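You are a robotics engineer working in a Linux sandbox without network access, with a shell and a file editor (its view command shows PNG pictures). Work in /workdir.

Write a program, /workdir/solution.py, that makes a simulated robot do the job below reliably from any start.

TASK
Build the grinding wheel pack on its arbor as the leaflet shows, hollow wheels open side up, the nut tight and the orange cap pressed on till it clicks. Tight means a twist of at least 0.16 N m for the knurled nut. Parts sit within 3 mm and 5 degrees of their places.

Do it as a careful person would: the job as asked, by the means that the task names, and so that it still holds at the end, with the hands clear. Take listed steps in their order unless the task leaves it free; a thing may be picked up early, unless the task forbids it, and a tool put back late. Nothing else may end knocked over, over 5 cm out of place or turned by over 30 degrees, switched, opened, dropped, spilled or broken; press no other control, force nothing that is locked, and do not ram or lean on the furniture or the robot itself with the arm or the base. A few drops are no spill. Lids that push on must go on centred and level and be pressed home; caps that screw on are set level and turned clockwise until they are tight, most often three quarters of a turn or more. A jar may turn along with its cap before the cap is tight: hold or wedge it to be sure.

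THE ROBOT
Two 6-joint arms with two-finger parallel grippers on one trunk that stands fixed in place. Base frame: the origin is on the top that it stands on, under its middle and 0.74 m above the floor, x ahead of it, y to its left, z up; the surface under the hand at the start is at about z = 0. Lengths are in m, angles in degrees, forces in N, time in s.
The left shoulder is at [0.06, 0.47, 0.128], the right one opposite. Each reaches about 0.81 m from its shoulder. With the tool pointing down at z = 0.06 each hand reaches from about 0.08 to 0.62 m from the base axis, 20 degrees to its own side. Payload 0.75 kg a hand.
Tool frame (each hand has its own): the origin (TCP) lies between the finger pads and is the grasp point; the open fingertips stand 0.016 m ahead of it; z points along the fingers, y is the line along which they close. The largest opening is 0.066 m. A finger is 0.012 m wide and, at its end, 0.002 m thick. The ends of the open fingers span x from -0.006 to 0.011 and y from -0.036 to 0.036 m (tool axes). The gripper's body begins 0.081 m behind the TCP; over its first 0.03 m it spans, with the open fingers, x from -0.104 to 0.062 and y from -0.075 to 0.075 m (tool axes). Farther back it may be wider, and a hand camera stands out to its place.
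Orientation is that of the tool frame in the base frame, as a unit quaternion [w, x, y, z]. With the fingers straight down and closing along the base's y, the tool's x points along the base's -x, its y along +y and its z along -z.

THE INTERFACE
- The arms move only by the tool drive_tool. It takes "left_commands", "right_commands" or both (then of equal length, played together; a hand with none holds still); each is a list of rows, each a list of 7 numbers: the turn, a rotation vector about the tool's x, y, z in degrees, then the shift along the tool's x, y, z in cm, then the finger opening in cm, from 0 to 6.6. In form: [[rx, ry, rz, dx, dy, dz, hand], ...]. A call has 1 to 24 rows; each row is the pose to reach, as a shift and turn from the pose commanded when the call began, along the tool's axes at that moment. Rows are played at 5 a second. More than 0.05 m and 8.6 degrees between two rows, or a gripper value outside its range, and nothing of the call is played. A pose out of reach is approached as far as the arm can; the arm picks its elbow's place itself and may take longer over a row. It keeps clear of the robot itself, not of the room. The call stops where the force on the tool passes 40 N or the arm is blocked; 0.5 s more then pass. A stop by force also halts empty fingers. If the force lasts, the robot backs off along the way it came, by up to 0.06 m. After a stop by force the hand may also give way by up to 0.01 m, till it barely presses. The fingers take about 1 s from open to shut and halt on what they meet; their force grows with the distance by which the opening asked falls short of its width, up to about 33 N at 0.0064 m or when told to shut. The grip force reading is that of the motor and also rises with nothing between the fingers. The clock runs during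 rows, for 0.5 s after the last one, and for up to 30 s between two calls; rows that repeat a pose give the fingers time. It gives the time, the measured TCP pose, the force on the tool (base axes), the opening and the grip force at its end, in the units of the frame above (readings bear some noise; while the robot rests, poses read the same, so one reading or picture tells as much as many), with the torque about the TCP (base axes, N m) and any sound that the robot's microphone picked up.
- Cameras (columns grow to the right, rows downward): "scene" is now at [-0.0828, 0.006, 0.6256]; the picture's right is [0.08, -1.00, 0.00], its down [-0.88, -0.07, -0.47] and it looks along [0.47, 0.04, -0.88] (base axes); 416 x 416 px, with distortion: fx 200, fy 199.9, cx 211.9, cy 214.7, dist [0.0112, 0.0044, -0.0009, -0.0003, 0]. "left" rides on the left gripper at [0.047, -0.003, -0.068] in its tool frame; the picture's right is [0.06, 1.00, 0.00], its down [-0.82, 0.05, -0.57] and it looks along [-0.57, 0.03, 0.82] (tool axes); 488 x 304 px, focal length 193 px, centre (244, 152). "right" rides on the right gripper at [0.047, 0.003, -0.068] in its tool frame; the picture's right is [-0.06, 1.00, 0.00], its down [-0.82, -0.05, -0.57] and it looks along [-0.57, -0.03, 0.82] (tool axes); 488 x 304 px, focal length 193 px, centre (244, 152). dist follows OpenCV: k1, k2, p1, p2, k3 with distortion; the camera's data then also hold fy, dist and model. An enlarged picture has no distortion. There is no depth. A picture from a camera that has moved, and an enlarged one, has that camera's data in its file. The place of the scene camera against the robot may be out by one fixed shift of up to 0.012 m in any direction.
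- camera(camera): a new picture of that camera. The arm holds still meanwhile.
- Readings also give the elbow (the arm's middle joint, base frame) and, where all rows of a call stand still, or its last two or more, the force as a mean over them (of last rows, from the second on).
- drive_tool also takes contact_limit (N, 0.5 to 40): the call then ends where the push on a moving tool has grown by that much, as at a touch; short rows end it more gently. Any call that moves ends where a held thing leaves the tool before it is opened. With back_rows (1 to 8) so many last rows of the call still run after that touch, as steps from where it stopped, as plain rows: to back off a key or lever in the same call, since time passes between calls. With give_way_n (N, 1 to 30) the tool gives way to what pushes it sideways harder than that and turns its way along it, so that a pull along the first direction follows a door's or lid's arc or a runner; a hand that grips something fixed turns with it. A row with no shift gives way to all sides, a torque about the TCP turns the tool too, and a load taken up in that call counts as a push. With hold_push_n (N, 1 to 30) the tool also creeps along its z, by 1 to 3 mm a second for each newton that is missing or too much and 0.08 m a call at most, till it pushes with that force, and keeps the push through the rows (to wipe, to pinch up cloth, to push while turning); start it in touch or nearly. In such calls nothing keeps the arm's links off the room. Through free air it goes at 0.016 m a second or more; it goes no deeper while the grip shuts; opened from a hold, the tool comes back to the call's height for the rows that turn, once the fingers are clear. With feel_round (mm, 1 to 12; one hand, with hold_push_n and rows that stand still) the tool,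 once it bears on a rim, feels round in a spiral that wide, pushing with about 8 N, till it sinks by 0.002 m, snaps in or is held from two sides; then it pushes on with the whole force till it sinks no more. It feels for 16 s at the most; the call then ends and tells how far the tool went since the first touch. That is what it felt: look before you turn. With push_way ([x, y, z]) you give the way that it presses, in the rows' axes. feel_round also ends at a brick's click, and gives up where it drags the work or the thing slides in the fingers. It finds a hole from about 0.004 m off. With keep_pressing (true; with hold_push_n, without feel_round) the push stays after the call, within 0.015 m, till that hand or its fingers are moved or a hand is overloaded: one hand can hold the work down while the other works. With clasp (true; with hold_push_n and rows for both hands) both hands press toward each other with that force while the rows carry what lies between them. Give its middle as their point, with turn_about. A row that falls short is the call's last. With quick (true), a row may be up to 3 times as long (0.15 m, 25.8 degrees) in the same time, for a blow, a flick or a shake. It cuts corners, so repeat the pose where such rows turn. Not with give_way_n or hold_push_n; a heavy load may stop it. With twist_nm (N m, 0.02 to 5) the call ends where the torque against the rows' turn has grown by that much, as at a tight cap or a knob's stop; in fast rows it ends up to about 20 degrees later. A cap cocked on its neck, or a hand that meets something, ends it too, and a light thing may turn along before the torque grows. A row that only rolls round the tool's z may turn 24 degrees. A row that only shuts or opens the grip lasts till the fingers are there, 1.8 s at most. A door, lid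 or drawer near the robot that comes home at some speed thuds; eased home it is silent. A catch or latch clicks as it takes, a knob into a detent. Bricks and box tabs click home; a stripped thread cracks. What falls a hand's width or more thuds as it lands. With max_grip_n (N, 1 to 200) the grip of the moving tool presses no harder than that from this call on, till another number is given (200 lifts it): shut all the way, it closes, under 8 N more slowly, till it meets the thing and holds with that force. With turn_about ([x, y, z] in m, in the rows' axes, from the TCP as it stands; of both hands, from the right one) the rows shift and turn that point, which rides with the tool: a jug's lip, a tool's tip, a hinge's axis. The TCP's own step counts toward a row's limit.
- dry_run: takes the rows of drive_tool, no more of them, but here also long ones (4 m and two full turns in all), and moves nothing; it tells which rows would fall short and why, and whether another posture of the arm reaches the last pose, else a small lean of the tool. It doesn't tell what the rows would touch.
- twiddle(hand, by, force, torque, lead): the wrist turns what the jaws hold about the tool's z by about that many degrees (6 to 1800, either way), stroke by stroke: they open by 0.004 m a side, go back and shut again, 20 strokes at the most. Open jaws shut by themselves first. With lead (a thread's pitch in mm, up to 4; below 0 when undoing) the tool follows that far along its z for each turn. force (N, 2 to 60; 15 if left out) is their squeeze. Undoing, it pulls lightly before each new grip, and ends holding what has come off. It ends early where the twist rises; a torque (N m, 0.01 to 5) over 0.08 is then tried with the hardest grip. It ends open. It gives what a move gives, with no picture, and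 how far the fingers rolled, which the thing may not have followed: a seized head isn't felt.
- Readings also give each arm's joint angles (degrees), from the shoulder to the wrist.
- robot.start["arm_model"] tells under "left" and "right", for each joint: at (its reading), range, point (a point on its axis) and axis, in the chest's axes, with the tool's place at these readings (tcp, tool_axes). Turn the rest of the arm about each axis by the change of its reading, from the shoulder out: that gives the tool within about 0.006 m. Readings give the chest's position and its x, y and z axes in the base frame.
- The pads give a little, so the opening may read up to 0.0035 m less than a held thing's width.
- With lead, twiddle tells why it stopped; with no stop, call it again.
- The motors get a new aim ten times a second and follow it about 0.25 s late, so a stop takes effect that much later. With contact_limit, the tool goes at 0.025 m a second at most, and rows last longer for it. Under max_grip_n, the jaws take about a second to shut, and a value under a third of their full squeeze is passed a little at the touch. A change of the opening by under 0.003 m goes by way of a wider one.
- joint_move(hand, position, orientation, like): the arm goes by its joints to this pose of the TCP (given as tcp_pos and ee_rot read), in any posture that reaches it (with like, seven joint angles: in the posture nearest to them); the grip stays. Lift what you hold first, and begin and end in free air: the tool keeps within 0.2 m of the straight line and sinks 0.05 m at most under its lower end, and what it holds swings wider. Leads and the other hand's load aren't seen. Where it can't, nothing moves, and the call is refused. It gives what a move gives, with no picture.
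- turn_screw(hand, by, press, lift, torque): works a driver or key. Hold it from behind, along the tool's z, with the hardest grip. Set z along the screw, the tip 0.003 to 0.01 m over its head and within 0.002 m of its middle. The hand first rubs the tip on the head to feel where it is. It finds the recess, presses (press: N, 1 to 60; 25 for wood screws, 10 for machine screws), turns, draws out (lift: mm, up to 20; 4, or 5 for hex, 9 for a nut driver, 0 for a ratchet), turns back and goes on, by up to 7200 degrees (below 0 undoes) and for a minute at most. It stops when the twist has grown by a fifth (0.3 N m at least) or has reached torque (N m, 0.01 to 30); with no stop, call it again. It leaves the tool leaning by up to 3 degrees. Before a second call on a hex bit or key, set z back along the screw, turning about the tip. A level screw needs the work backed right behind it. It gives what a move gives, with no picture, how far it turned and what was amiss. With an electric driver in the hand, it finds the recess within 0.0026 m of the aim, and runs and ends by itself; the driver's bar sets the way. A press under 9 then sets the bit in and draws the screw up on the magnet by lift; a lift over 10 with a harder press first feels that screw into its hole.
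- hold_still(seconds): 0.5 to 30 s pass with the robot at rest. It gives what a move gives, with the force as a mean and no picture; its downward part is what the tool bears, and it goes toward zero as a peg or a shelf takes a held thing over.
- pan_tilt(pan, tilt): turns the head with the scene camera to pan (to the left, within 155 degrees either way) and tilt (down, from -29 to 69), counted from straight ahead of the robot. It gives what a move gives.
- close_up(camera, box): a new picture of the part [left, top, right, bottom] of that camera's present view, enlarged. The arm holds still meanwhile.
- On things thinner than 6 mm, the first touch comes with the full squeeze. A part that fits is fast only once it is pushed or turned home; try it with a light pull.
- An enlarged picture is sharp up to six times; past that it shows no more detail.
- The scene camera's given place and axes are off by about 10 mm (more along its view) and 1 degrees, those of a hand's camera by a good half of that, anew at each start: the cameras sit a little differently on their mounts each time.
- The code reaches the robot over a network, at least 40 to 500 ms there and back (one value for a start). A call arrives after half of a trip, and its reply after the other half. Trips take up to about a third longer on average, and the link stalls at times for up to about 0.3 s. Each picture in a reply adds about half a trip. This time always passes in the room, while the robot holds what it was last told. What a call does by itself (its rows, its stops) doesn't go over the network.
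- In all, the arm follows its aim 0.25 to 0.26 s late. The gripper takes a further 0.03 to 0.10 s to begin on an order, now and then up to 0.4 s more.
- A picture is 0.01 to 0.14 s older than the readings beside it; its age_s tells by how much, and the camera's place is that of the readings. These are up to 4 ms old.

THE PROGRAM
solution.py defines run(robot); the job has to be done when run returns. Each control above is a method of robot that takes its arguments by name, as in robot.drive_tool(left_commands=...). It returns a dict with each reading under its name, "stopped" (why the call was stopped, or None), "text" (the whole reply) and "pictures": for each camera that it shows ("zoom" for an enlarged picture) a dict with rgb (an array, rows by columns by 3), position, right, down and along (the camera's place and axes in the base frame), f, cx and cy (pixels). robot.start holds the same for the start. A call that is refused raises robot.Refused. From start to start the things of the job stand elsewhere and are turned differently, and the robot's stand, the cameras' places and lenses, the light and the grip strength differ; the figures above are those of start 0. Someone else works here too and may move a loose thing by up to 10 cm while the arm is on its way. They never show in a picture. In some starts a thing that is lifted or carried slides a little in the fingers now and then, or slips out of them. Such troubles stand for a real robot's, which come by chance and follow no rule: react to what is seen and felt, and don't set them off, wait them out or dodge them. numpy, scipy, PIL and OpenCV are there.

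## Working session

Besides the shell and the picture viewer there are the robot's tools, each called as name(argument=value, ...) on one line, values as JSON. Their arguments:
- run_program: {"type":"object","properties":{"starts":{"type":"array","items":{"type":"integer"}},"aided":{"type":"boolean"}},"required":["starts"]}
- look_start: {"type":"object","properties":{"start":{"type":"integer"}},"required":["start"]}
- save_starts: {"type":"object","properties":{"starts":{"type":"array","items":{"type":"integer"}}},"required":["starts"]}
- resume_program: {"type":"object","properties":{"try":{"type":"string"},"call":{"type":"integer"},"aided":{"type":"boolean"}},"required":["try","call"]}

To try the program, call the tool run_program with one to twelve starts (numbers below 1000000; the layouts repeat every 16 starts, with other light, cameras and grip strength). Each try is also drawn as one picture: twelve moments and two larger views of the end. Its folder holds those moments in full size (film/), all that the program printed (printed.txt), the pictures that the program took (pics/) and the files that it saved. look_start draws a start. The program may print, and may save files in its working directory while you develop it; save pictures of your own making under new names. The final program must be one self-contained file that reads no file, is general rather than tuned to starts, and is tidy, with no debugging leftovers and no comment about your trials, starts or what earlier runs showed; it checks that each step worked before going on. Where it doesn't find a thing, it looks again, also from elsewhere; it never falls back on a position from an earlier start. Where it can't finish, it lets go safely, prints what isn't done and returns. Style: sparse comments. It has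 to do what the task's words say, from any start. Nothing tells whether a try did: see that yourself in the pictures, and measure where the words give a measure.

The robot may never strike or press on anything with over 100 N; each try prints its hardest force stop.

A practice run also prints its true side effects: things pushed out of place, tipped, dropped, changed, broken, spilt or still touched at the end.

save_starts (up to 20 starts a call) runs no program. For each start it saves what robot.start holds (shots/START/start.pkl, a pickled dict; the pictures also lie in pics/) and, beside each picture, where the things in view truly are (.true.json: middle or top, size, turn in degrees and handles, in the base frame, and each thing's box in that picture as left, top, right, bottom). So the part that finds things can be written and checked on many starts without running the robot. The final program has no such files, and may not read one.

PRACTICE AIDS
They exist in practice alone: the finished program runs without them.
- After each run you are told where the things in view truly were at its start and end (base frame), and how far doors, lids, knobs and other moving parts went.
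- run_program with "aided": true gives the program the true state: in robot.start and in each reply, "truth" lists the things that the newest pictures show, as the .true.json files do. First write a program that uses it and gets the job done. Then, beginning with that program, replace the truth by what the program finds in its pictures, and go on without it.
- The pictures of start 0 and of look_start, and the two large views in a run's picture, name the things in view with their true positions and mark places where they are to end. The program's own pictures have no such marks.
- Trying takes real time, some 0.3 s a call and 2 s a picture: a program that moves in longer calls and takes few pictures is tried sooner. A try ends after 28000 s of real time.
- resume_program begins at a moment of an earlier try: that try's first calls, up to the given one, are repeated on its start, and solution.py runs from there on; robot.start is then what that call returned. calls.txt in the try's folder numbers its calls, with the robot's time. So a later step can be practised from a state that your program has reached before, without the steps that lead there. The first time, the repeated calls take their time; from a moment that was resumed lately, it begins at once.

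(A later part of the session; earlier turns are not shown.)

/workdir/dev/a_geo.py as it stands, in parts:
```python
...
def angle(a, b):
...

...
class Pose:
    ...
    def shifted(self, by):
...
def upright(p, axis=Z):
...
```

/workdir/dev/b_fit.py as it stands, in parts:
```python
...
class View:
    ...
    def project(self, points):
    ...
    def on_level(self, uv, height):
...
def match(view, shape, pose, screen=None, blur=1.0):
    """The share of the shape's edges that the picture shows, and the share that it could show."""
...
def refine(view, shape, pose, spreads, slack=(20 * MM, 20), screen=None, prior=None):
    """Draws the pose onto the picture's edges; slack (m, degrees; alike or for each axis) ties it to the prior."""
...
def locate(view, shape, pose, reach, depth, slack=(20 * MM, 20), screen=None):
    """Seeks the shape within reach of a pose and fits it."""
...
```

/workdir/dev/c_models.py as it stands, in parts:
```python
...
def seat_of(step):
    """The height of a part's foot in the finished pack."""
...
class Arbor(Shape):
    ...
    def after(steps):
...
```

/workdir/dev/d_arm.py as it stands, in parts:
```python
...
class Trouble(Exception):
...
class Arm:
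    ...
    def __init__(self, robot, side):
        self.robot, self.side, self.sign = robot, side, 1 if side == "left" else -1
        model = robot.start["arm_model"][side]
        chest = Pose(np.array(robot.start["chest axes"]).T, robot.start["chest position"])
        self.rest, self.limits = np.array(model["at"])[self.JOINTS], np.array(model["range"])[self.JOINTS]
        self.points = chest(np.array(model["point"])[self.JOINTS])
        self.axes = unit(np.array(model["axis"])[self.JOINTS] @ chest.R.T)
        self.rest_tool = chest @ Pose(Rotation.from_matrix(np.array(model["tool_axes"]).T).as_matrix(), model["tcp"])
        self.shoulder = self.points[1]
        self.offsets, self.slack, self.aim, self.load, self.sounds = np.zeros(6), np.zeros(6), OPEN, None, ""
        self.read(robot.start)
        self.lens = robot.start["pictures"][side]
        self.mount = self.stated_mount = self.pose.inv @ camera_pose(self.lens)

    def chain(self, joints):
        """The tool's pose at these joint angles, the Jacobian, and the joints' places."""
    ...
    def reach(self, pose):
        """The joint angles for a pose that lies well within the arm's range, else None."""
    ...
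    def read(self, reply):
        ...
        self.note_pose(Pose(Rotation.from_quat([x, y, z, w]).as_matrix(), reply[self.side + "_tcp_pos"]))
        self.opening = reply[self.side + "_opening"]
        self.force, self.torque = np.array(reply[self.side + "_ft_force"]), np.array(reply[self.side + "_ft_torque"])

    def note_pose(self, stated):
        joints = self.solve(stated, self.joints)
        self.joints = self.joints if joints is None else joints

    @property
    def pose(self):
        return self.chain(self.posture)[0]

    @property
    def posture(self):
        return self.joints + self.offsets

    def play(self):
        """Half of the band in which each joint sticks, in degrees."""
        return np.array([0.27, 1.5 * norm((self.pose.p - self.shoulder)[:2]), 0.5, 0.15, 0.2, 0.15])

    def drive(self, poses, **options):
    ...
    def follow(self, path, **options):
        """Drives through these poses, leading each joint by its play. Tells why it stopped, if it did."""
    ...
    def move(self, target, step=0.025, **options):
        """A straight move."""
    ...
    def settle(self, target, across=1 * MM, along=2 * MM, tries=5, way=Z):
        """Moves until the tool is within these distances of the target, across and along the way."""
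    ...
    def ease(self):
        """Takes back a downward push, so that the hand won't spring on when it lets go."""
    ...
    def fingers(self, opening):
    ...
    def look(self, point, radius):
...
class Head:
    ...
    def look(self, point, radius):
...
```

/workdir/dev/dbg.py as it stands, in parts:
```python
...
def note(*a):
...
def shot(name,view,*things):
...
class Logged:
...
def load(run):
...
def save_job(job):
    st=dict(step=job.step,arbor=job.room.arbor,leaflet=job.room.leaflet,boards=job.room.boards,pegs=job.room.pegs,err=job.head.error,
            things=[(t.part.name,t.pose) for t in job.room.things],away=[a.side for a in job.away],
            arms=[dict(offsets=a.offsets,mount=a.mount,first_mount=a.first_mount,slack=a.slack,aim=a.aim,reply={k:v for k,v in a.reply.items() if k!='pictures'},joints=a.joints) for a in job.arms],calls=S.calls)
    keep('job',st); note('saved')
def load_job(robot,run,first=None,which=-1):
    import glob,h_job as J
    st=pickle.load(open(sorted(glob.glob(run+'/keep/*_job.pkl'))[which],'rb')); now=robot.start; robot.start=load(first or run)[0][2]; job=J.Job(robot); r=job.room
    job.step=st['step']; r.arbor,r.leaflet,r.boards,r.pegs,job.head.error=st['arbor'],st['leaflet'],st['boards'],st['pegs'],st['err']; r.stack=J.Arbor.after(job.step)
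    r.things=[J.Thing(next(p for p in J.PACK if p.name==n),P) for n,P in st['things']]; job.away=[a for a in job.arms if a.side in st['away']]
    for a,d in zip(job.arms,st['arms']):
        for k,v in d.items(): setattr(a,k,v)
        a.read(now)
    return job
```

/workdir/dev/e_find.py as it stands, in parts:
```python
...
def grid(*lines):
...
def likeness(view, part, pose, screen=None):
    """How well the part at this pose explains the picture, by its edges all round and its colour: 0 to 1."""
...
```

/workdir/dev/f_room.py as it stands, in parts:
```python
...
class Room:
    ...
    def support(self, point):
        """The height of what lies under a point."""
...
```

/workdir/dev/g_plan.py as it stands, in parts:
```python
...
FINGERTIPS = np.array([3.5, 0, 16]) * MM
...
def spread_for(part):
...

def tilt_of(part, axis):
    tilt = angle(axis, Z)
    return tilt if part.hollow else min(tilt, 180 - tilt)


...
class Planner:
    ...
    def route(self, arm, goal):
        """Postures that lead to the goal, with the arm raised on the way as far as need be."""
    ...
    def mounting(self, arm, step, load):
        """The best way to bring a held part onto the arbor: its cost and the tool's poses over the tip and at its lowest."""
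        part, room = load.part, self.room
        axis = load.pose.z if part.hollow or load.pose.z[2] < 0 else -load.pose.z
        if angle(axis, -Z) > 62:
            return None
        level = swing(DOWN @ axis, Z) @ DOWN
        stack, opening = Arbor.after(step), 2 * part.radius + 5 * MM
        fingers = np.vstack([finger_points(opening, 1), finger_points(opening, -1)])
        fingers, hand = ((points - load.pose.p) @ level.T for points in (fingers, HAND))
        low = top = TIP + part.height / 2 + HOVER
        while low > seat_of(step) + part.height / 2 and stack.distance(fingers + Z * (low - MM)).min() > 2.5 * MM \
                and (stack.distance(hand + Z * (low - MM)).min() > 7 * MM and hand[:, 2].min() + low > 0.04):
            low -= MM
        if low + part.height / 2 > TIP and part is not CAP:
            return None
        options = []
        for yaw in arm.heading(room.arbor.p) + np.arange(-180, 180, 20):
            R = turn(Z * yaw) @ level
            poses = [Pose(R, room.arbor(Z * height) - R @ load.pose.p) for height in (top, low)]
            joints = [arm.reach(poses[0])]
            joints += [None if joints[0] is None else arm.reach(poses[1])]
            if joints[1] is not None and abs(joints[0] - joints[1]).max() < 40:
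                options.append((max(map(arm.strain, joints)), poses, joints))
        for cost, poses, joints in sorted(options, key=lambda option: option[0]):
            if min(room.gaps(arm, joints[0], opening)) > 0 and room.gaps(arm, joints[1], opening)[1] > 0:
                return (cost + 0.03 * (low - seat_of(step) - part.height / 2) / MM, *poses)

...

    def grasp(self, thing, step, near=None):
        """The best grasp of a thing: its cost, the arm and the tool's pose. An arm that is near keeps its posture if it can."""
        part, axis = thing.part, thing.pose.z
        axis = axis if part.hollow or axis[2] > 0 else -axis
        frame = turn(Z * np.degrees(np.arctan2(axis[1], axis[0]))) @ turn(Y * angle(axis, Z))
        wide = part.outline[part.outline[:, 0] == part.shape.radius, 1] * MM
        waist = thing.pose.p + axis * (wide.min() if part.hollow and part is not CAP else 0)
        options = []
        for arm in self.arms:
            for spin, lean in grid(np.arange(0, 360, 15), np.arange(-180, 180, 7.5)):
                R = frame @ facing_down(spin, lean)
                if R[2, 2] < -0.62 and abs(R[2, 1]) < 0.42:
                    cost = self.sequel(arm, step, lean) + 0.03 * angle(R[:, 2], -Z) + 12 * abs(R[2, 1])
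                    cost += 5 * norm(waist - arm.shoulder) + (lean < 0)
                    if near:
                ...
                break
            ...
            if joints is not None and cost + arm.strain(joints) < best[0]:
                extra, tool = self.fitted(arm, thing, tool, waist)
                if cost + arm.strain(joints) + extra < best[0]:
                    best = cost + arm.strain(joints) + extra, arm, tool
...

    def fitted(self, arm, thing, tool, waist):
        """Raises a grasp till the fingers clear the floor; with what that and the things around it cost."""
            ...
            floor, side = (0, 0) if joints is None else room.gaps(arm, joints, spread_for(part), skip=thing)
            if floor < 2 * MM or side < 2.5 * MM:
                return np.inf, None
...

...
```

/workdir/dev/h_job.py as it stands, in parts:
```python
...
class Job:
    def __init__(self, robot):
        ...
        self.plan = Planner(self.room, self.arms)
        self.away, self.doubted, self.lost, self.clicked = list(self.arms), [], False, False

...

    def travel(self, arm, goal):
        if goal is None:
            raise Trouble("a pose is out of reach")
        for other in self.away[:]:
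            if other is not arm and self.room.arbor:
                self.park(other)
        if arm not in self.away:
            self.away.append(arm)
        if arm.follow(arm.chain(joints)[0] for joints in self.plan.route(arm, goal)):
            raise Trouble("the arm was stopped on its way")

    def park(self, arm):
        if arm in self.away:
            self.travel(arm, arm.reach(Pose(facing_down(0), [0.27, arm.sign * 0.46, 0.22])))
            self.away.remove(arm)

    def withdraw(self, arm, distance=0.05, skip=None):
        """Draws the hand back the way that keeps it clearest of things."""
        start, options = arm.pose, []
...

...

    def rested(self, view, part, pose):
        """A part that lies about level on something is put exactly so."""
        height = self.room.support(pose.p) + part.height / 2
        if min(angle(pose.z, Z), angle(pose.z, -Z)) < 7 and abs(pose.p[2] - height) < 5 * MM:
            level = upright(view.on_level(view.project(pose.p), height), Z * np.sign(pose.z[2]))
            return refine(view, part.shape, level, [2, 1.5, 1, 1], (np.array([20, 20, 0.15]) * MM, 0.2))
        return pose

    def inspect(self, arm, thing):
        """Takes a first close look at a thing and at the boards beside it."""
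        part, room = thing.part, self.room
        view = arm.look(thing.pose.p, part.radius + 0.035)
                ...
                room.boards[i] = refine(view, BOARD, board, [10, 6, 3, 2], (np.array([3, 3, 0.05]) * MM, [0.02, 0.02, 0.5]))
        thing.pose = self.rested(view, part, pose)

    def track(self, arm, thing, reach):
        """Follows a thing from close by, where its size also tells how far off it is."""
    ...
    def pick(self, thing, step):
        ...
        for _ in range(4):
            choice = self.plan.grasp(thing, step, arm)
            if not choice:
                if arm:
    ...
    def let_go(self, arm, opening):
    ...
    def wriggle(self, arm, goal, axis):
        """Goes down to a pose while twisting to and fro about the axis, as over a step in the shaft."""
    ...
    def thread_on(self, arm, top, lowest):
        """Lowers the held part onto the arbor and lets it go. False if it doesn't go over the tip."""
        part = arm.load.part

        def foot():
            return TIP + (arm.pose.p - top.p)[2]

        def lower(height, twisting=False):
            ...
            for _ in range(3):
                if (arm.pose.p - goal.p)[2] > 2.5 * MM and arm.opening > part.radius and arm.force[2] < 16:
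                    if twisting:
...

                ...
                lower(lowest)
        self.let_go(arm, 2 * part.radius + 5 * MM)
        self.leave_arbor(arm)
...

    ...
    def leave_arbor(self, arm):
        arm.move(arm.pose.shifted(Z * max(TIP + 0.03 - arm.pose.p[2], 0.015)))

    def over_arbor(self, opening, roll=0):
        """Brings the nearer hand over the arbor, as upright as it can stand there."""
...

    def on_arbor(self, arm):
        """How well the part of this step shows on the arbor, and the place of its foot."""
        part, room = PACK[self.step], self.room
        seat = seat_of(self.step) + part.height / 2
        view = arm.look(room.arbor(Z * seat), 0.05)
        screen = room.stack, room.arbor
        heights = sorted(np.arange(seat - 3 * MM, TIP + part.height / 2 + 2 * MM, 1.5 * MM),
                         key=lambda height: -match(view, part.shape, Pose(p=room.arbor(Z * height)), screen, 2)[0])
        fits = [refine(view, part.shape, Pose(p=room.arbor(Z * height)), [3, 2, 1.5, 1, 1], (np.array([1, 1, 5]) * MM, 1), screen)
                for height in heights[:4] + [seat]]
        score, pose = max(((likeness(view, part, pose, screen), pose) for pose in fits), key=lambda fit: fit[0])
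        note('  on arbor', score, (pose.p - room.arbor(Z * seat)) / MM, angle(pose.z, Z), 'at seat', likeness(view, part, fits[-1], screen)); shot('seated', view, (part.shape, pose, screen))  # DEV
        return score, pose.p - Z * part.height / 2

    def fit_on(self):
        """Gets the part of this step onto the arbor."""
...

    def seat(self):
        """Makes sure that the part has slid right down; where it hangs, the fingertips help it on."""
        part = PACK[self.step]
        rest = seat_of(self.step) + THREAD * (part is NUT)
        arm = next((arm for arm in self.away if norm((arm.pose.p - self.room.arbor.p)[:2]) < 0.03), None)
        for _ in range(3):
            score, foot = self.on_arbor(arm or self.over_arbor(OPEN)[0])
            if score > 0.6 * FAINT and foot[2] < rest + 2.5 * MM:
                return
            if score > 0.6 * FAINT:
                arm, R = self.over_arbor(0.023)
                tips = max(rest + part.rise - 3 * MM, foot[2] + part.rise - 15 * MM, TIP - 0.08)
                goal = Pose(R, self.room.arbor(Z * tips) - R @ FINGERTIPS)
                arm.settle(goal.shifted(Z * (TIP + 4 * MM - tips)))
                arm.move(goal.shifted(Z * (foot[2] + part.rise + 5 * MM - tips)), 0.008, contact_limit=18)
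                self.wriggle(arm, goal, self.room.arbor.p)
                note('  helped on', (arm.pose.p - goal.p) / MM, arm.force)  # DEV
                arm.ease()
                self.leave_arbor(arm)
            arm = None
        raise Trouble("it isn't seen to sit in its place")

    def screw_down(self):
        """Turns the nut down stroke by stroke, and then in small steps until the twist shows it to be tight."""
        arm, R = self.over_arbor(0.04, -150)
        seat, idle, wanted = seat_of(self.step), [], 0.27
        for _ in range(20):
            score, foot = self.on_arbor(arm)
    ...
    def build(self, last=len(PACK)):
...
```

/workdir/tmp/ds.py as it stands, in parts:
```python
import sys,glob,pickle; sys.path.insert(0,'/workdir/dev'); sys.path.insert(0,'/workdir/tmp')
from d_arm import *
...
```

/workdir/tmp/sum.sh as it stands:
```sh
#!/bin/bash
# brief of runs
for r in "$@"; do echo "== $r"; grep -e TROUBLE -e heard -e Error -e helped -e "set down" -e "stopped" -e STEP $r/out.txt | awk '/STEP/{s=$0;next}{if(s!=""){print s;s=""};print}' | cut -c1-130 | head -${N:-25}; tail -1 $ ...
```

```bash
cd /workdir; python3 tmp/mk.py tmp/m.png 3 0.5 runs/021_start0/dbg/01[5-7]* ; grep -B6 "can't get at" runs/021_start{0,1,3}/out.txt -h | grep -v settle | cut -c1-150 | head -50
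```

```text
[86 141s]   lowered True 120.0 118.22 [-0.7  0.2] [0.2 0.6 0.6] 52.9
[87 143s]   lowered False 91.15 91.19 [-1.3  0.1] [-1.4  1.2  1.1] 52.9
[90 146s]   on arbor 0.54 [-0.3  0.6 -1. ] 0.25 at seat 0.53
[90 146s] STEP 2 short spacer
[90 146s]   grasp 8.5 left lean 0.81 0.0 [ 37.2   4.1 126.2  -0.8  49.2  70.9]
[93 156s]   inspect short spacer 0.57 rival 0.41 [-6.9 -1.2  3.7] 17.24
[93 156s] TROUBLE the fingers can't get at it
--
[126 188s]   lowered False 91.05 94.85 [-0.5  0.5] [-0.7  0.6  3.8] 53.8
[127 189s]   lowered False 91.05 89.75 [-0.6  0.8] [-1.9  1.   1.8] 53.8
[130 192s]   on arbor 0.47 [-0.   0.1 -0.6] 0.05 at seat 0.47
[130 192s] STEP 4 long spacer
[130 192s]   grasp 10.12 right lean 15.34 15.0 [ 90.9  27.5  92.6 -17.2  55.   71.9]
[134 212s]   inspect long spacer 0.6 rival 0.1 [ 3.2 -1.5 -8.3] 0.7
[134 212s] TROUBLE the fingers can't get at it
--
[196 323s]   lowered True 120.0 123.38 [-1.1  0.9] [-2.2  3.3  4.9] 54.1
[197 325s]   lowered True 120.0 122.5 [-0.9  0.9] [-3.5  6.9  7.9] 54.1
[198 326s]   lowered False 102.23 103.63 [-0.6  0.1] [-3.3  9.9 10.9] 54.3
[202 330s]   on arbor 0.46 [ 0.5  0.9 -0.5] 0.35 at seat 0.45
[202 330s] STEP 6 short spacer
[205 339s]   inspect short spacer 0.43 rival 0.41 [-0.5  5.9  2.1] 19.79
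[205 339s] TROUBLE the fingers can't get at it
--
[221 347s]   found cup wheel 0.69 [290.4 -66.2  12.9] 0.3
[221 347s]   found clamp collar 0.64 [179.6 235.8  15.2] 1.43
[221 347s]   found orange cap 0.62 [ 236.8 -293.4   16.5] 2.25
[221 347s]   found short spacer 0.58 [ 248.4 -247.3   14.9] 0.4
[221 347s]   found knurled nut 0.52 [  47.7 -137.9   14.8] 2.65
[223 357s]   inspect short spacer 0.44 rival 0.43 [-0.7  4.9  4. ] 15.23
[223 357s] TROUBLE the fingers can't get at it
--
[239 365s]   found cup wheel 0.69 [290.5 -66.2  12.7] 0.21
[239 365s]   found clamp collar 0.63 [179.4 235.7  15.5] 1.35
[239 365s]   found orange cap 0.6 [ 236.8 -293.4   16.4] 2.15
[239 365s]   found short spacer 0.58 [ 248.4 -247.3   14.9] 0.53
[239 365s]   found knurled nut 0.52 [  48.3 -137.2   15.5] 8.85
[241 376s]   inspect short spacer 0.45 rival 0.42 [-0.2  6.   1.5] 20.54
[241 376s] TROUBLE the fingers can't get at it
--
[85 135s]   lowered False 90.92 92.42 [0.4 0.2] [ 1.4 -0.4  2.6] 52.6
[88 137s]   on arbor 0.47 [-0.1  0.1  0.1] 0.07 at seat 0.47
[88 137s] STEP 2 short spacer
[90 144s]   inspect short spacer 0.48 rival 0.4 [-4.9 -2.6  3.7] 1.29
[90 144s]   grasp 5.0 left lean 0.01 0.0 [ 60.9  -9.3 140.4   0.   48.9  -3.3]
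[92 146s]   inspect short spacer 0.49 rival 0.37 [ 1.5 -1.7 -5.9] 14.74
[92 146s] TROUBLE the fingers can't get at it
--
[108 154s]   found clamp collar 0.59 [ 97.4 186.5  15.9] 2.65
[108 154s]   found pointed wheel 0.57 [178.4 186.6  16. ] 0.91
```

View /workdir/tmp/m.png

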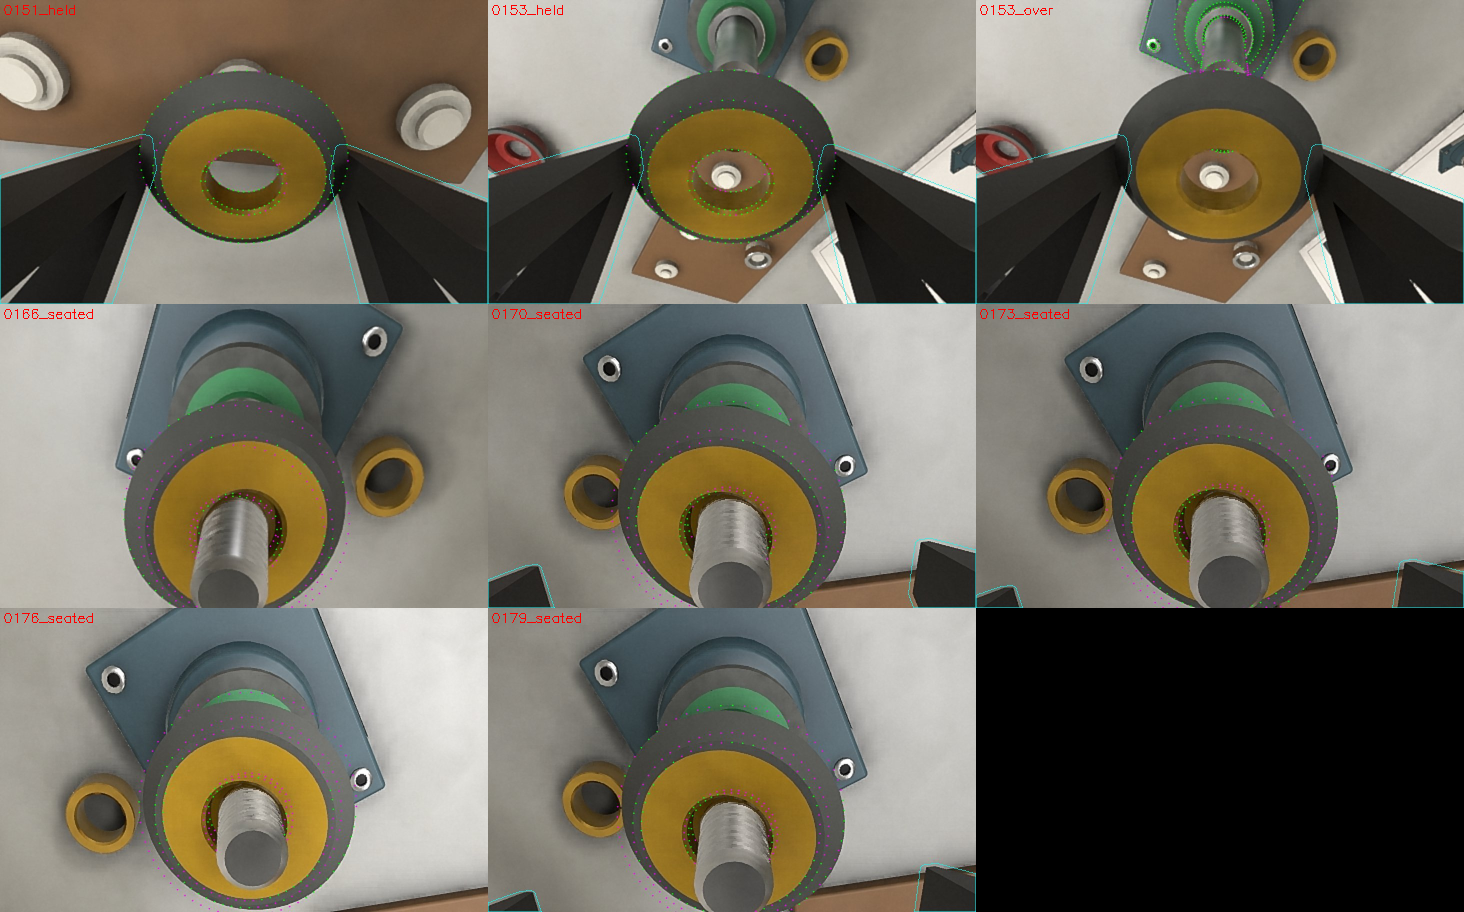

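```bash
cd /workdir; python3 tmp/mk.py tmp/m.png 3 0.5 runs/021_start0/dbg/0093* runs/021_start1/dbg/0205* runs/021_start1/dbg/0223* runs/021_start3/dbg/009[02]* runs/021_start1/dbg/0134*; sed -n '/STEP 4/,/STEP 5/p' runs/021_start1/out.txt | grep -v -e settle -e found | cut -c1-160 | head -14; grep -h inspect runs/021*/out.txt | grep short | cut -c1-100
```

```text
[130 192s] STEP 4 long spacer
[130 192s]   grasp 10.12 right lean 15.34 15.0 [ 90.9  27.5  92.6 -17.2  55.   71.9]
[134 212s]   inspect long spacer 0.6 rival 0.1 [ 3.2 -1.5 -8.3] 0.7
[134 212s] TROUBLE the fingers can't get at it
[138 227s] leaflet [377.1  55.9  -0.9] 0.84 boards [array([213.2, 226. ,   0. ]), array([ 201.1, -239.8,    0. ])] 11
[150 227s]   grasp 10.02 right lean 8.89 7.5 [88.  28.1 90.4 -8.8 57.1 59.2]
[153 250s]   inspect long spacer 0.6 rival 0.11 [ 2.9 -1.4 -7.5] 0.61
[153 250s]   grasp 15.79 right lean 14.99 15.0 [ 90.1  25.6  94.7 -15.8  52.5  66. ]
[155 259s]   track 0.53 0.63 [ 1.9  0.2 -2.7] 0.31
[158 261s]   track 0.54 0.64 [ 0.4 -0.3  0.1] 0.25
[159 262s]   at grip [-0.9  0.1  0.2] [-0.5  1.2  2.1]
[160 264s]   shut 28.7 [ 4.8 -0.4 18.1]
[163 265s]   in hand 0.44 [ 4.8 -0.1 18.5] 0.12 free 0.44 [ 4.8  0.  18.6] 0.98 was [ 4.8 -0.  18.1] 28.7
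[165 270s]   in hand 0.31 [ 5.4 -0.4 17.8] 0.27 free 0.43 [ 4.8 -0.1 18.6] 2.0 was [ 4.8 -0.1 18.5] 28.7
[93 156s]   inspect short spacer 0.57 rival 0.41 [-6.9 -1.2  3.7] 17.24
[111 178s]   inspect short spacer 0.54 rival 0.46 [-7.7 -2.   4.7] 1.09
[113 180s]   inspect short spacer 0.6 rival 0.41 [ 0.7 -1.2 -3.8] 1.5
[81 129s]   inspect short spacer 0.53 rival 0.45 [-8.  -1.8  5.2] 1.6
[83 131s]   inspect short spacer 0.57 rival 0.41 [ 0.8 -0.9 -3.9] 1.25
[205 339s]   inspect short spacer 0.43 rival 0.41 [-0.5  5.9  2.1] 19.79
[223 357s]   inspect short spacer 0.44 rival 0.43 [-0.7  4.9  4. ] 15.23
[241 376s]   inspect short spacer 0.45 rival 0.42 [-0.2  6.   1.5] 20.54
[259 395s]   inspect short spacer 0.48 rival 0.44 [-2.4  3.6  7.2] 1.35
[261 396s]   inspect short spacer 0.52 rival 0.37 [ 0.5  0.  -0.9] 1.39
[89 150s]   inspect short spacer 0.55 rival 0.34 [-7.1 -3.9  5.3] 1.59
[183 299s]   inspect short spacer 0.63 rival 0.42 [-3.   2.2  4.6] 0.66
[185 301s]   inspect short spacer 0.6 rival 0.4 [ 0.3  0.4 -2.3] 1.46
[90 144s]   inspect short spacer 0.48 rival 0.4 [-4.9 -2.6  3.7] 1.29
[92 146s]   inspect short spacer 0.49 rival 0.37 [ 1.5 -1.7 -5.9] 14.74
[110 168s]   inspect short spacer 0.49 rival 0.39 [-5.2 -2.7  4.5] 1.03
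[112 170s]   inspect short spacer 0.51 rival 0.38 [ 1.7 -2.1 -7. ] 14.28
[130 192s]   inspect short spacer 0.59 rival 0.42 [-4.5  2.3  4.2] 1.78
[132 194s]   inspect short spacer 0.55 rival 0.4 [ 0.5  1.1 -3.9] 1.1
[233 334s]   inspect short spacer 0.51 rival 0.38 [-5.1 -2.8  4.1] 1.28
[235 335s]   inspect short spacer 0.49 rival 0.37 [ 0.9 -0.9 -5.1] 2.51
[253 354s]   inspect short spacer 0.5 rival 0.37 [-5.  -2.4  4.1] 1.44
[255 355s]   inspect short spacer 0.53 rival 0.36 [ 0.5 -0.8 -3.8] 1.81
```

View /workdir/tmp/m.png

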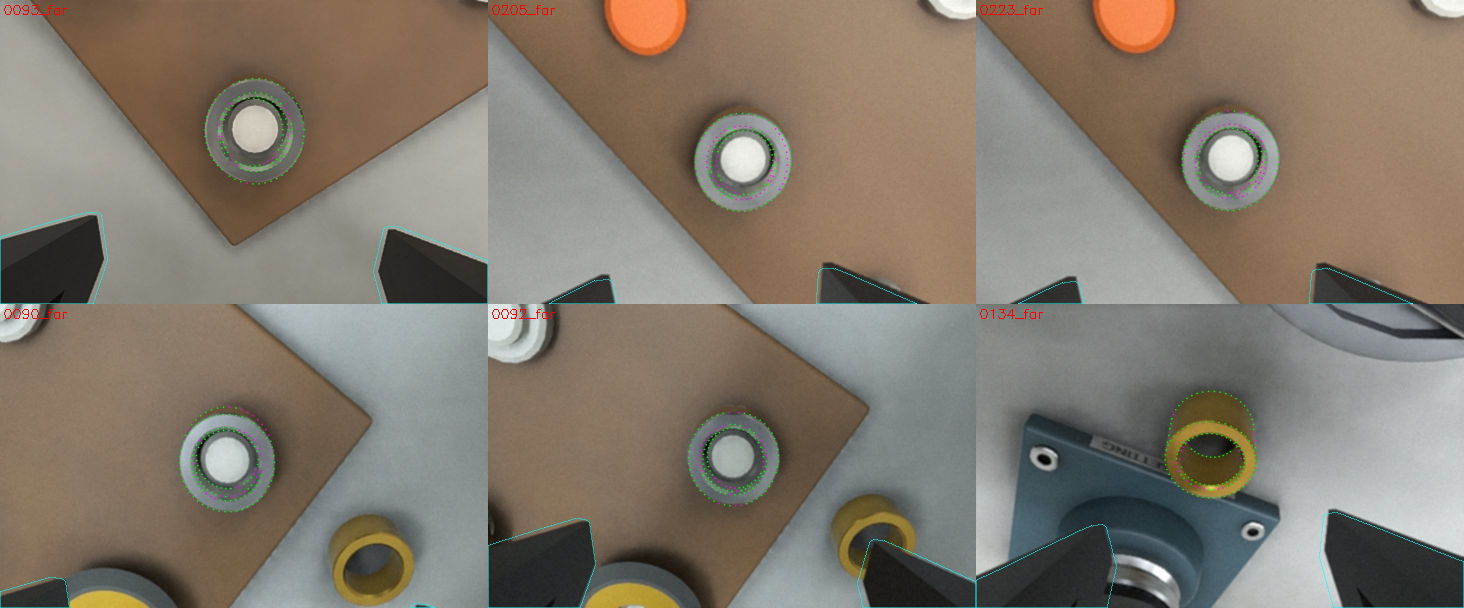

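```bash
cd /workdir; python3 - <<'E'
s=open('dev/h_job.py').read()
old=s[s.index("    def rested(self"):s.index("    def inspect(self")]
new='''    def rested(self, view, part, pose):
        """The pose with the part lying level on what is under it, if the picture bears that out; else the given one."""
        fits = [(likeness(view, part, pose), pose)]
        for floor in (0, 10 * MM, 18 * MM):
            point = view.on_level(view.project(pose.p), floor + part.height / 2)
            if abs(self.room.support(point) - floor) < MM and abs(point[2] - pose.p[2]) < 12 * MM:
                level = locate(view, part.shape, upright(point, Z * np.sign(pose.z[2])), 2 * MM, 0, (np.array([20, 20, 0.4]) * MM, 0.1))
                fits.append((likeness(view, part, level) + (0.25 if floor > 15 * MM else 0.06), level))
        return max(fits, key=lambda fit: fit[0])[1]

'''
s=s.replace(old,new)
s=s.replace('''        thing.pose = self.rested(view, part, pose)
''','''        thing.pose = self.rested(view, part, pose)
        note('    rested', thing.pose.p / MM, angle(thing.pose.z, Z), likeness(view, part, thing.pose))  # DEV
''')
s=s.replace("choice = self.plan.grasp(thing, step, arm)\n","choice = self.plan.grasp(thing, step, arm) or self.plan.grasp(thing, step, arm, 0)\n")
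s=s.replace('''        part = arm.load.part

        def foot():''','''        part, width = arm.load.part, arm.opening

        def foot():''')
s=s.replace("and arm.opening > part.radius and arm.force[2] < 16:","and abs(arm.opening - width) < MM and arm.force[2] < 16:")
old=s[s.index("    def on_arbor(self"):s.index("    def fit_on(self")]
new='''    def on_arbor(self, arm):
        """How well the part of this step shows on the arbor, and the place of its foot."""
        part, room = PACK[self.step], self.room
        seat, screen = seat_of(self.step) + part.height / 2, (room.stack, room.arbor)
        view = arm.look(room.arbor(Z * max(seat, (seat + SHOULDER) / 2)), 0.055)
        heights = sorted(np.arange(seat - 3 * MM, TIP + part.height / 2 + 2 * MM, 1.5 * MM),
                         key=lambda height: -match(view, part.shape, Pose(p=room.arbor(Z * height)), screen, 3)[0])
        fits = [refine(view, part.shape, Pose(p=room.arbor(Z * height)), [3, 2, 1.5, 1, 1], (np.array([1, 1, 5]) * MM, 1), screen)
                for height in heights[:4] + [seat]]
        fits += [locate(view, part.shape, Pose(p=room.arbor(Z * height)), 3 * MM, 0, (3 * MM, 10), screen) for height in heights[:2]]
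        score, pose = max(((likeness(view, part, pose, screen), pose) for pose in fits), key=lambda fit: fit[0])
        note('  on arbor', score, (pose.p - room.arbor(Z * seat)) / MM, angle(pose.z, Z), 'at seat', likeness(view, part, fits[4], screen)); shot('seated', view, (part.shape, pose, screen))  # DEV
        return score, pose.p - Z * part.height / 2

'''
s=s.replace(old,new)
old=s[s.index("    def seat(self"):s.index("    def screw_down(self")]
new='''    def seat(self):
        """Makes sure that the part has slid right down; where it hangs, the fingertips help it on."""
        part, arbor = PACK[self.step], self.room.arbor
        rest = seat_of(self.step) + THREAD * (part is NUT)
        arm = next((arm for arm in self.away if norm((arm.pose.p - arbor.p)[:2]) < 0.03), None) or self.over_arbor(OPEN)[0]
        for roll in (90, 0, 45, -45, None):
            score, foot = self.on_arbor(arm)
            if score > 0.7 * FAINT and foot[2] < rest + 2.5 * MM:
                return
            if roll is None:
                raise Trouble("it isn't seen to sit in its place")
            arm, R = self.over_arbor(0.024, roll)
            if score > 0.7 * FAINT or roll == 45:
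                hanging = foot[2] + part.rise if score > 0.7 * FAINT else TIP
                tips = max(rest + part.rise - 3 * MM, min(hanging - 12 * MM, SHOULDER - 5 * MM), TIP - 0.075)
                goal = Pose(R, arbor(Z * tips) - R @ FINGERTIPS)
                arm.settle(goal.shifted(Z * (max(TIP, hanging) + 6 * MM - tips)))
                arm.move(goal.shifted(Z * (hanging + 6 * MM - tips)), 0.008, contact_limit=18)
                for _ in range(3):
                    if (arm.pose.p - goal.p)[2] > 2.5 * MM and arm.force[2] < 12:
                        self.wriggle(arm, goal, arbor.p)
                        note('  helped on', (arm.pose.p - goal.p) / MM, arm.force)  # DEV
                arm.ease()
                self.leave_arbor(arm)
                arm.fingers(0.05)

'''
s=s.replace(old,new)
open('dev/h_job.py','w').write(s)
s=open('dev/g_plan.py').read()
s=s.replace("def grasp(self, thing, step, near=None):","def grasp(self, thing, step, near=None, margin=2.5 * MM):")
s=s.replace("grid(np.arange(0, 360, 15), np.arange(-180, 180, 7.5))","grid(np.arange(0, 360, 15 if margin else 7.5), np.arange(-180, 180, 7.5))")
s=s.replace("self.fitted(arm, thing, tool, waist)\n","self.fitted(arm, thing, tool, waist, margin)\n").replace("def fitted(self, arm, thing, tool, waist):","def fitted(self, arm, thing, tool, waist, margin):")
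s=s.replace("if floor < 2 * MM or side < 2.5 * MM:","if floor < 2 * MM or side <= margin:")
open('dev/g_plan.py','w').write(s)
E
cp solution.py tmp/full.py
cat > solution.py <<'E'
import sys; sys.path.insert(0,'/workdir/dev')
from h_job import *
from dbg import Logged, save_job, load_job
import traceback
def run(robot):
    job=load_job(Logged(robot),'/workdir/runs/021_start0')
    try:
        job.seat(); job.step+=1; job.build(); print('done')
    except Exception as e:
        note(traceback.format_exc()); print('FAILED',job.step,repr(e))
    save_job(job)
E
```

```text
(no output)
```

resume_program(try="021_start0", call=165)

```text
start 0: the program ran to its end; ended at 254 s after 1 calls; force stops 0; side effects: none; picture: runs/022_start0/film.png
truly, at the start (base frame, m): back flange middle [0.315, -0.136, 0.023], turned -93.0 degrees; flat grinding wheel middle [0.182, 0.151, 0.023], turned -109.0 degrees; short spacer middle [0.31, 0.276, 0.023], turned -109.0 degrees; pointed grinding wheel middle [0.284, 0.2, 0.023], turned -109.0 degrees; long spacer middle [0.337, -0.01, 0.01], turned -91.0 degrees; dish grinding wheel middle [0.207, 0.38, 0.007], turned 31.0 degrees; short spacer middle [0.391, -0.22, 0.023], turned -93.0 degrees; cup grinding wheel middle [0.138, -0.193, 0.01], turned 29.0 degrees; clamp collar middle [0.208, 0.226, 0.023], turned -109.0 degrees; knurled nut middle [0.178, -0.316, 0.01], turned 24.0 degrees; thread cap middle [0.274, -0.097, 0.013], turned -17.0 degrees; peg board middle [0.246, 0.213, 0.012], turned -109.0 degrees; peg board middle [0.351, -0.218, 0.012], turned -93.0 degrees; wheel pack leaflet middle [0.575, -0.007, 0.133], turned -97.0 degrees
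truly, at the end (base frame, m): back flange middle [0.267, -0.01, 0.049], turned -38.0 degrees; flat grinding wheel middle [0.267, -0.01, 0.058], turned -70.0 degrees; short spacer middle [0.267, -0.01, 0.068], turned -132.0 degrees; pointed grinding wheel middle [0.268, -0.01, 0.135], turned -170.0 degrees; long spacer middle [0.337, -0.01, 0.01], turned -91.0 degrees; dish grinding wheel middle [0.207, 0.38, 0.007], turned 31.0 degrees; short spacer middle [0.391, -0.22, 0.023], turned -93.0 degrees; cup grinding wheel middle [0.138, -0.193, 0.01], turned 29.0 degrees; clamp collar middle [0.208, 0.227, 0.023], turned -109.0 degrees; knurled nut middle [0.178, -0.316, 0.01], turned 24.0 degrees; thread cap middle [0.274, -0.097, 0.013], turned -17.0 degrees; peg board middle [0.351, -0.218, 0.012], turned -93.0 degrees; wheel pack leaflet middle [0.575, -0.007, 0.133], turned -97.0 degrees; peg board middle [0.246, 0.214, 0.012], turned -109.0 degrees
FAILED 3 Trouble('the arm was stopped on its way')
```

```bash
cd /workdir; grep -v settle runs/022_start0/out.txt | head -12 | cut -c1-150; tmp/sum.sh runs/022*; sed -n '/STEP 10/,$p' runs/022_start0/out.txt | grep -v -e settle -e found | cut -c1-160 | head -70
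```

```text
[1 254s]    stopped stopped in row 15 (right hand): the arm was blocked (hand on the other arm); the commanded
[1 254s] Traceback (most recent call last):
  File "solution.py", line 8, in run
    job.seat(); job.step+=1; job.build(); print('done')
    ~~~~~~~~^^
  File "/workdir/dev/h_job.py", line 391, in seat
    arm = next((arm for arm in self.away if norm((arm.pose.p - arbor.p)[:2]) < 0.03), None) or self.over_arbor(OPEN)[0]
                                                                                               ~~~~~~~~~~~~~~~^^^^^^
  File "/workdir/dev/h_job.py", line 350, in over_arbor
    self.travel(arm, next((joints for joints in postures if joints is not None), None))
    ~~~~~~~~~~~^^^^^^^^^^^^^^^^^^^^^^^^^^^^^^^^^^^^^^^^^^^^^^^^^^^^^^^^^^^^^^^^^^^^^^^^
  File "/workdir/dev/h_job.py", line 24, in travel
== runs/022_start0
[1 254s]    stopped stopped in row 15 (right hand): the arm was blocked (hand on the other arm); the commanded
    raise Trouble("the arm was stopped on its way")
d_arm.Trouble: the arm was stopped on its way
[1 254s] saved
```

```bash
cd /workdir; python3 - <<'E'
s=open('dev/h_job.py').read()
old=s[s.index("    def travel(self"):s.index("    def withdraw(self")]
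new='''    def travel(self, arm, goal):
        """Takes an arm to a posture, with the other one out of the way."""
        for other in self.arms:
            if other is not arm:
                self.park(other)
        self.swing(arm, goal)

    def swing(self, arm, goal):
        if goal is None:
            raise Trouble("a pose is out of reach")
        if arm.follow(arm.chain(joints)[0] for joints in self.plan.route(arm, goal)):
            raise Trouble("the arm was stopped on its way")

    def park(self, arm):
        if not arm.parked:
            self.swing(arm, arm.reach(arm.home))

'''
s=s.replace(old,new)
s=s.replace("self.away, self.doubted, self.lost, self.clicked = list(self.arms), [], False, False","self.doubted, self.lost, self.clicked = [], False, False")
s=s.replace("arm for arm in self.away if norm","arm for arm in self.arms if norm").replace("if arm in self.away:","if not arm.parked:")
open('dev/h_job.py','w').write(s)
s=open('dev/d_arm.py').read()
s=s.replace("        self.shoulder = self.points[1]\n","        self.shoulder, self.home = self.points[1], Pose(DOWN, [0.27, self.sign * 0.46, 0.22])\n")
s=s.replace('''    def play(self):''','''    @property
    def parked(self):
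        return norm(self.pose.p - self.home.p) < 0.04

    def play(self):''')
open('dev/d_arm.py','w').write(s)
s=open('dev/dbg.py').read()
s=s.replace("away=[a.side for a in job.away],","").replace("; job.away=[a for a in job.arms if a.side in st['away']]","")
open('dev/dbg.py','w').write(s)
E
grep -n away dev/*.py
```

```text
dev/b_fit.py:217:        away = np.r_[prior.p - pose.p, np.radians(turn_of(prior.R @ pose.R.T))]
dev/b_fit.py:220:                               rows.T @ (weight * offset) + stiff ** 2 * away)
```

resume_program(try="021_start0", call=165)

```text
start 0: the program ran to its end; ended at 713 s after 319 calls; force stops 0; side effects: none; picture: runs/023_start0/film.png
truly, at the start (base frame, m): back flange middle [0.315, -0.136, 0.023], turned -93.0 degrees; flat grinding wheel middle [0.182, 0.151, 0.023], turned -109.0 degrees; short spacer middle [0.31, 0.276, 0.023], turned -109.0 degrees; pointed grinding wheel middle [0.284, 0.2, 0.023], turned -109.0 degrees; long spacer middle [0.337, -0.01, 0.01], turned -91.0 degrees; dish grinding wheel middle [0.207, 0.38, 0.007], turned 31.0 degrees; short spacer middle [0.391, -0.22, 0.023], turned -93.0 degrees; cup grinding wheel middle [0.138, -0.193, 0.01], turned 29.0 degrees; clamp collar middle [0.208, 0.226, 0.023], turned -109.0 degrees; knurled nut middle [0.178, -0.316, 0.01], turned 24.0 degrees; thread cap middle [0.274, -0.097, 0.013], turned -17.0 degrees; peg board middle [0.246, 0.213, 0.012], turned -109.0 degrees; peg board middle [0.351, -0.218, 0.012], turned -93.0 degrees; wheel pack leaflet middle [0.575, -0.007, 0.133], turned -97.0 degrees
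truly, at the end (base frame, m): flat grinding wheel middle [0.267, -0.01, 0.058], turned -70.0 degrees; short spacer middle [0.267, -0.01, 0.068], turned -130.0 degrees; pointed grinding wheel middle [0.267, -0.01, 0.078], turned -178.0 degrees; long spacer middle [0.267, -0.01, 0.093], turned -63.0 degrees; dish grinding wheel middle [0.267, -0.01, 0.109], turned -133.0 degrees; short spacer middle [0.267, -0.01, 0.115], turned -179.0 degrees; cup grinding wheel middle [0.267, -0.01, 0.13], turned 18.0 degrees; clamp collar middle [0.267, -0.01, 0.133], turned -81.0 degrees; knurled nut middle [0.267, -0.01, 0.148], turned -173.0 degrees; thread cap middle [0.267, -0.01, 0.169], turned 156.0 degrees; peg board middle [0.246, 0.214, 0.012], turned -109.0 degrees; peg board middle [0.35, -0.218, 0.012], turned -93.0 degrees; shipping label middle [0.425, 0.755, 0.075], turned -90.0 degrees; work shorts middle [0.14, -0.752, 0.032], its own corners (two of the hem, then the upper outer ends) [[0.095, -0.744, 0.001], [0.106, -0.857, 0.001], [0.215, -0.866, 0.006], [0.235, -0.745, 0.002]], the middle of its top edge [0.172, -0.827, 0.001], 19% lying open; label feeder middle [0.451, 0.755, 0.038], turned -90.0 degrees
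done
```

```bash
cd /workdir; grep -v settle runs/023_start0/out.txt | head -12 | cut -c1-150; tmp/sum.sh runs/023*; sed -n '/STEP 10/,$p' runs/023_start0/out.txt | grep -v -e settle -e found | cut -c1-160 | head -70
```

```text
[1 0s]   on arbor 0.51 [ 0.2  0.8 55.5] 12.96 at seat 0.0
[10 270s]   helped on [ 1.5 -1.   0.1] [ 4.6 10.1  1.9]
[13 272s]   on arbor 0.42 [1.  1.2 0.1] 0.06 at seat 0.42
[13 272s] STEP 4 long spacer
[15 277s] leaflet [476.    9.1  -0.2] 0.84 boards [array([ 343.9, -213.6,    0. ]), array([235.4, 213.4,   0. ])] 11
[27 277s]   found cup wheel 0.73 [ 134.2 -190.4   12.5] 0.23
[27 277s]   found dish wheel 0.7 [194.6 377.2  12.3] 1.88
[27 277s]   found orange cap 0.69 [267.8 -94.2  16.2] 143.27
[27 277s]   found clamp collar 0.63 [203.5 230.2  15. ] 1.57
[27 277s]   found short spacer 0.6 [ 395.  -219.8   14.4] 1.95
[27 277s]   found knurled nut 0.58 [ 175.7 -312.6   11.6] 2.41
[29 291s]   found long spacer 0.64 [331.9  -5.6  10.8] 1.25
== runs/023_start0
[10 270s]   helped on [ 1.5 -1.   0.1] [ 4.6 10.1  1.9]
[271 653s] STEP 10 orange cap
[289 676s]   set down [ 115.4 -120.4   11.8] 89.01 [-0.7  0.9  2.7]
[314 706s]    heard snap
[317 709s]    stopped stopped in row 2 (right hand): the held thing left the tool; the commanded pose is now the
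[319 713s] saved
[271 653s] STEP 10 orange cap
[271 653s]   grasp 40.74 right lean 25.71 120.0 [ 48.5  23.5 102.4  31.   57.4  53. ]
[273 657s]   inspect orange cap 0.55 rival 0 [ 1.6 -0.9 -5.1] 139.06
[273 657s]     rested [269.4 -95.2  11.1] 139.06 0.55
[273 657s]   grasp 43.07 right lean 29.09 112.5 [46.9 26.4 99.2 33.  62.6 44.8]
[275 659s]   track 0.45 0.63 [ 0.  -0.3  1.1] 0.66
[279 662s]   track 0.45 0.62 [-0.1 -0.2  0.4] 0.07
[282 665s]   at grip [1.9 0.8 1.1] [-0.8 -0.9 -3.1]
[283 666s]   shut 20.4 [ 2.3 -4.  15.3]
[286 668s]   in hand 0.34 [ 3.   0.2 16. ] 0.08 free 0.47 [ 3.1 -0.  16.8] 1.96 was [ 2.3 -0.  15.3] 20.4
[289 676s]   set down [ 115.4 -120.4   11.8] 89.01 [-0.7  0.9  2.7]
[292 678s]   inspect orange cap 0.54 rival 0 [-0.6 -0.3 -3.9] 89.77
[292 678s]     rested [ 114.8 -120.6    8. ] 89.77 0.54
[292 678s]   grasp 6.29 right lean 29.77 60.0 [80.8 31.5 91.2  0.4 87.1  0.6]
[294 682s]   inspect orange cap 0.59 rival 0 [0.6 1.1 1.6] 89.59
[294 682s]     rested [ 115.5 -119.6    9.5] 89.59 0.59
[294 682s]   grasp 5.39 right lean 29.59 60.0 [80.8 31.5 91.1  0.4 87.1  0.6]
[296 683s]   track 0.55 0.76 [-0.  -0.6  0.8] 0.32
[299 686s]   track 0.48 0.76 [-0.2  0.2  0.5] 0.28
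[300 687s]   at grip [-0.1 -0.1  0.7] [-0.5  2.5  2. ]
[301 689s]   shut 20.7 [ 1.9  0.3 10.4]
[304 690s]   in hand 0.28 [ 1.3 -0.7 10.3] 0.14 free 0.29 [ 1.6  0.  10.1] 0.83 was [ 1.9  0.  10.4] 20.7
[307 697s]   in hand 0.34 [ 1.  -0.4 10.8] 0.28 free 0.35 [ 1.2 -0.1 10.6] 0.27 was [ 1.3 -0.7 10.3] 20.7
[307 697s]   arbor offset [ 0.3  1.1 -0.1] 0.31
[308 698s]   over tip [0.3 0.5 6.6] [0.2 0.5 1.9]
[309 702s]   lowered True 161.05 162.74 [ 0.7 -1.8] [ 1.7 -7.5 -0.1] 20.7
[310 702s]    press [ -7.4   2.  176. ] [ 0.2 -7.8  2.6]
[311 703s]    press [ -7.5   2.1 176. ] [-0.3 -4.8  3.9]
[312 704s]    press [ -7.2   2.5 175.9] [-0.3 -3.5  6.5]
[313 705s]    press [ -7.    2.7 175.8] [-0.1 -2.9  9.5]
[314 706s]    heard snap
[314 706s]    press [ -7.1   2.5 175.3] [-2.4 -5.1 11. ]
[317 709s]    stopped stopped in row 2 (right hand): the held thing left the tool; the commanded pose is now the
[318 709s]   on arbor 0.51 [ 0.3  1.1 -0.5] 0.65 at seat 0.49
[319 713s] saved
```

```bash
cd /workdir; python3 - <<'E'
s=open('dev/g_plan.py').read()
s=s.replace('''def tilt_of(''','''def release_for(step):
    """How wide the fingers open on the arbor: there is little room inside a hollow wheel."""
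    return 2 * PACK[step].radius + 6 * MM if step and PACK[step - 1].hollow else spread_for(PACK[step])


def tilt_of(''')
s=s.replace("Arbor.after(step), 2 * part.radius + 5 * MM","Arbor.after(step), release_for(step)")
open('dev/g_plan.py','w').write(s)
s=open('dev/h_job.py').read()
s=s.replace("self.let_go(arm, 2 * part.radius + 5 * MM)","self.let_go(arm, release_for(self.step))")
s=s.replace('''        arm.move(arm.pose.shifted(Z * max(TIP + 0.03 - arm.pose.p[2], 0.015)))
''','''        clear = arm.pose.shifted(Z * max(TIP + 0.03 - arm.pose.p[2], 0.015))
        if arm.move(clear) or arm.pose.p[2] < clear.p[2] - 6 * MM:
            arm.move(clear)
''')
open('dev/h_job.py','w').write(s)
E
cp tmp/full.py solution.py
```

```text
(no output)
```

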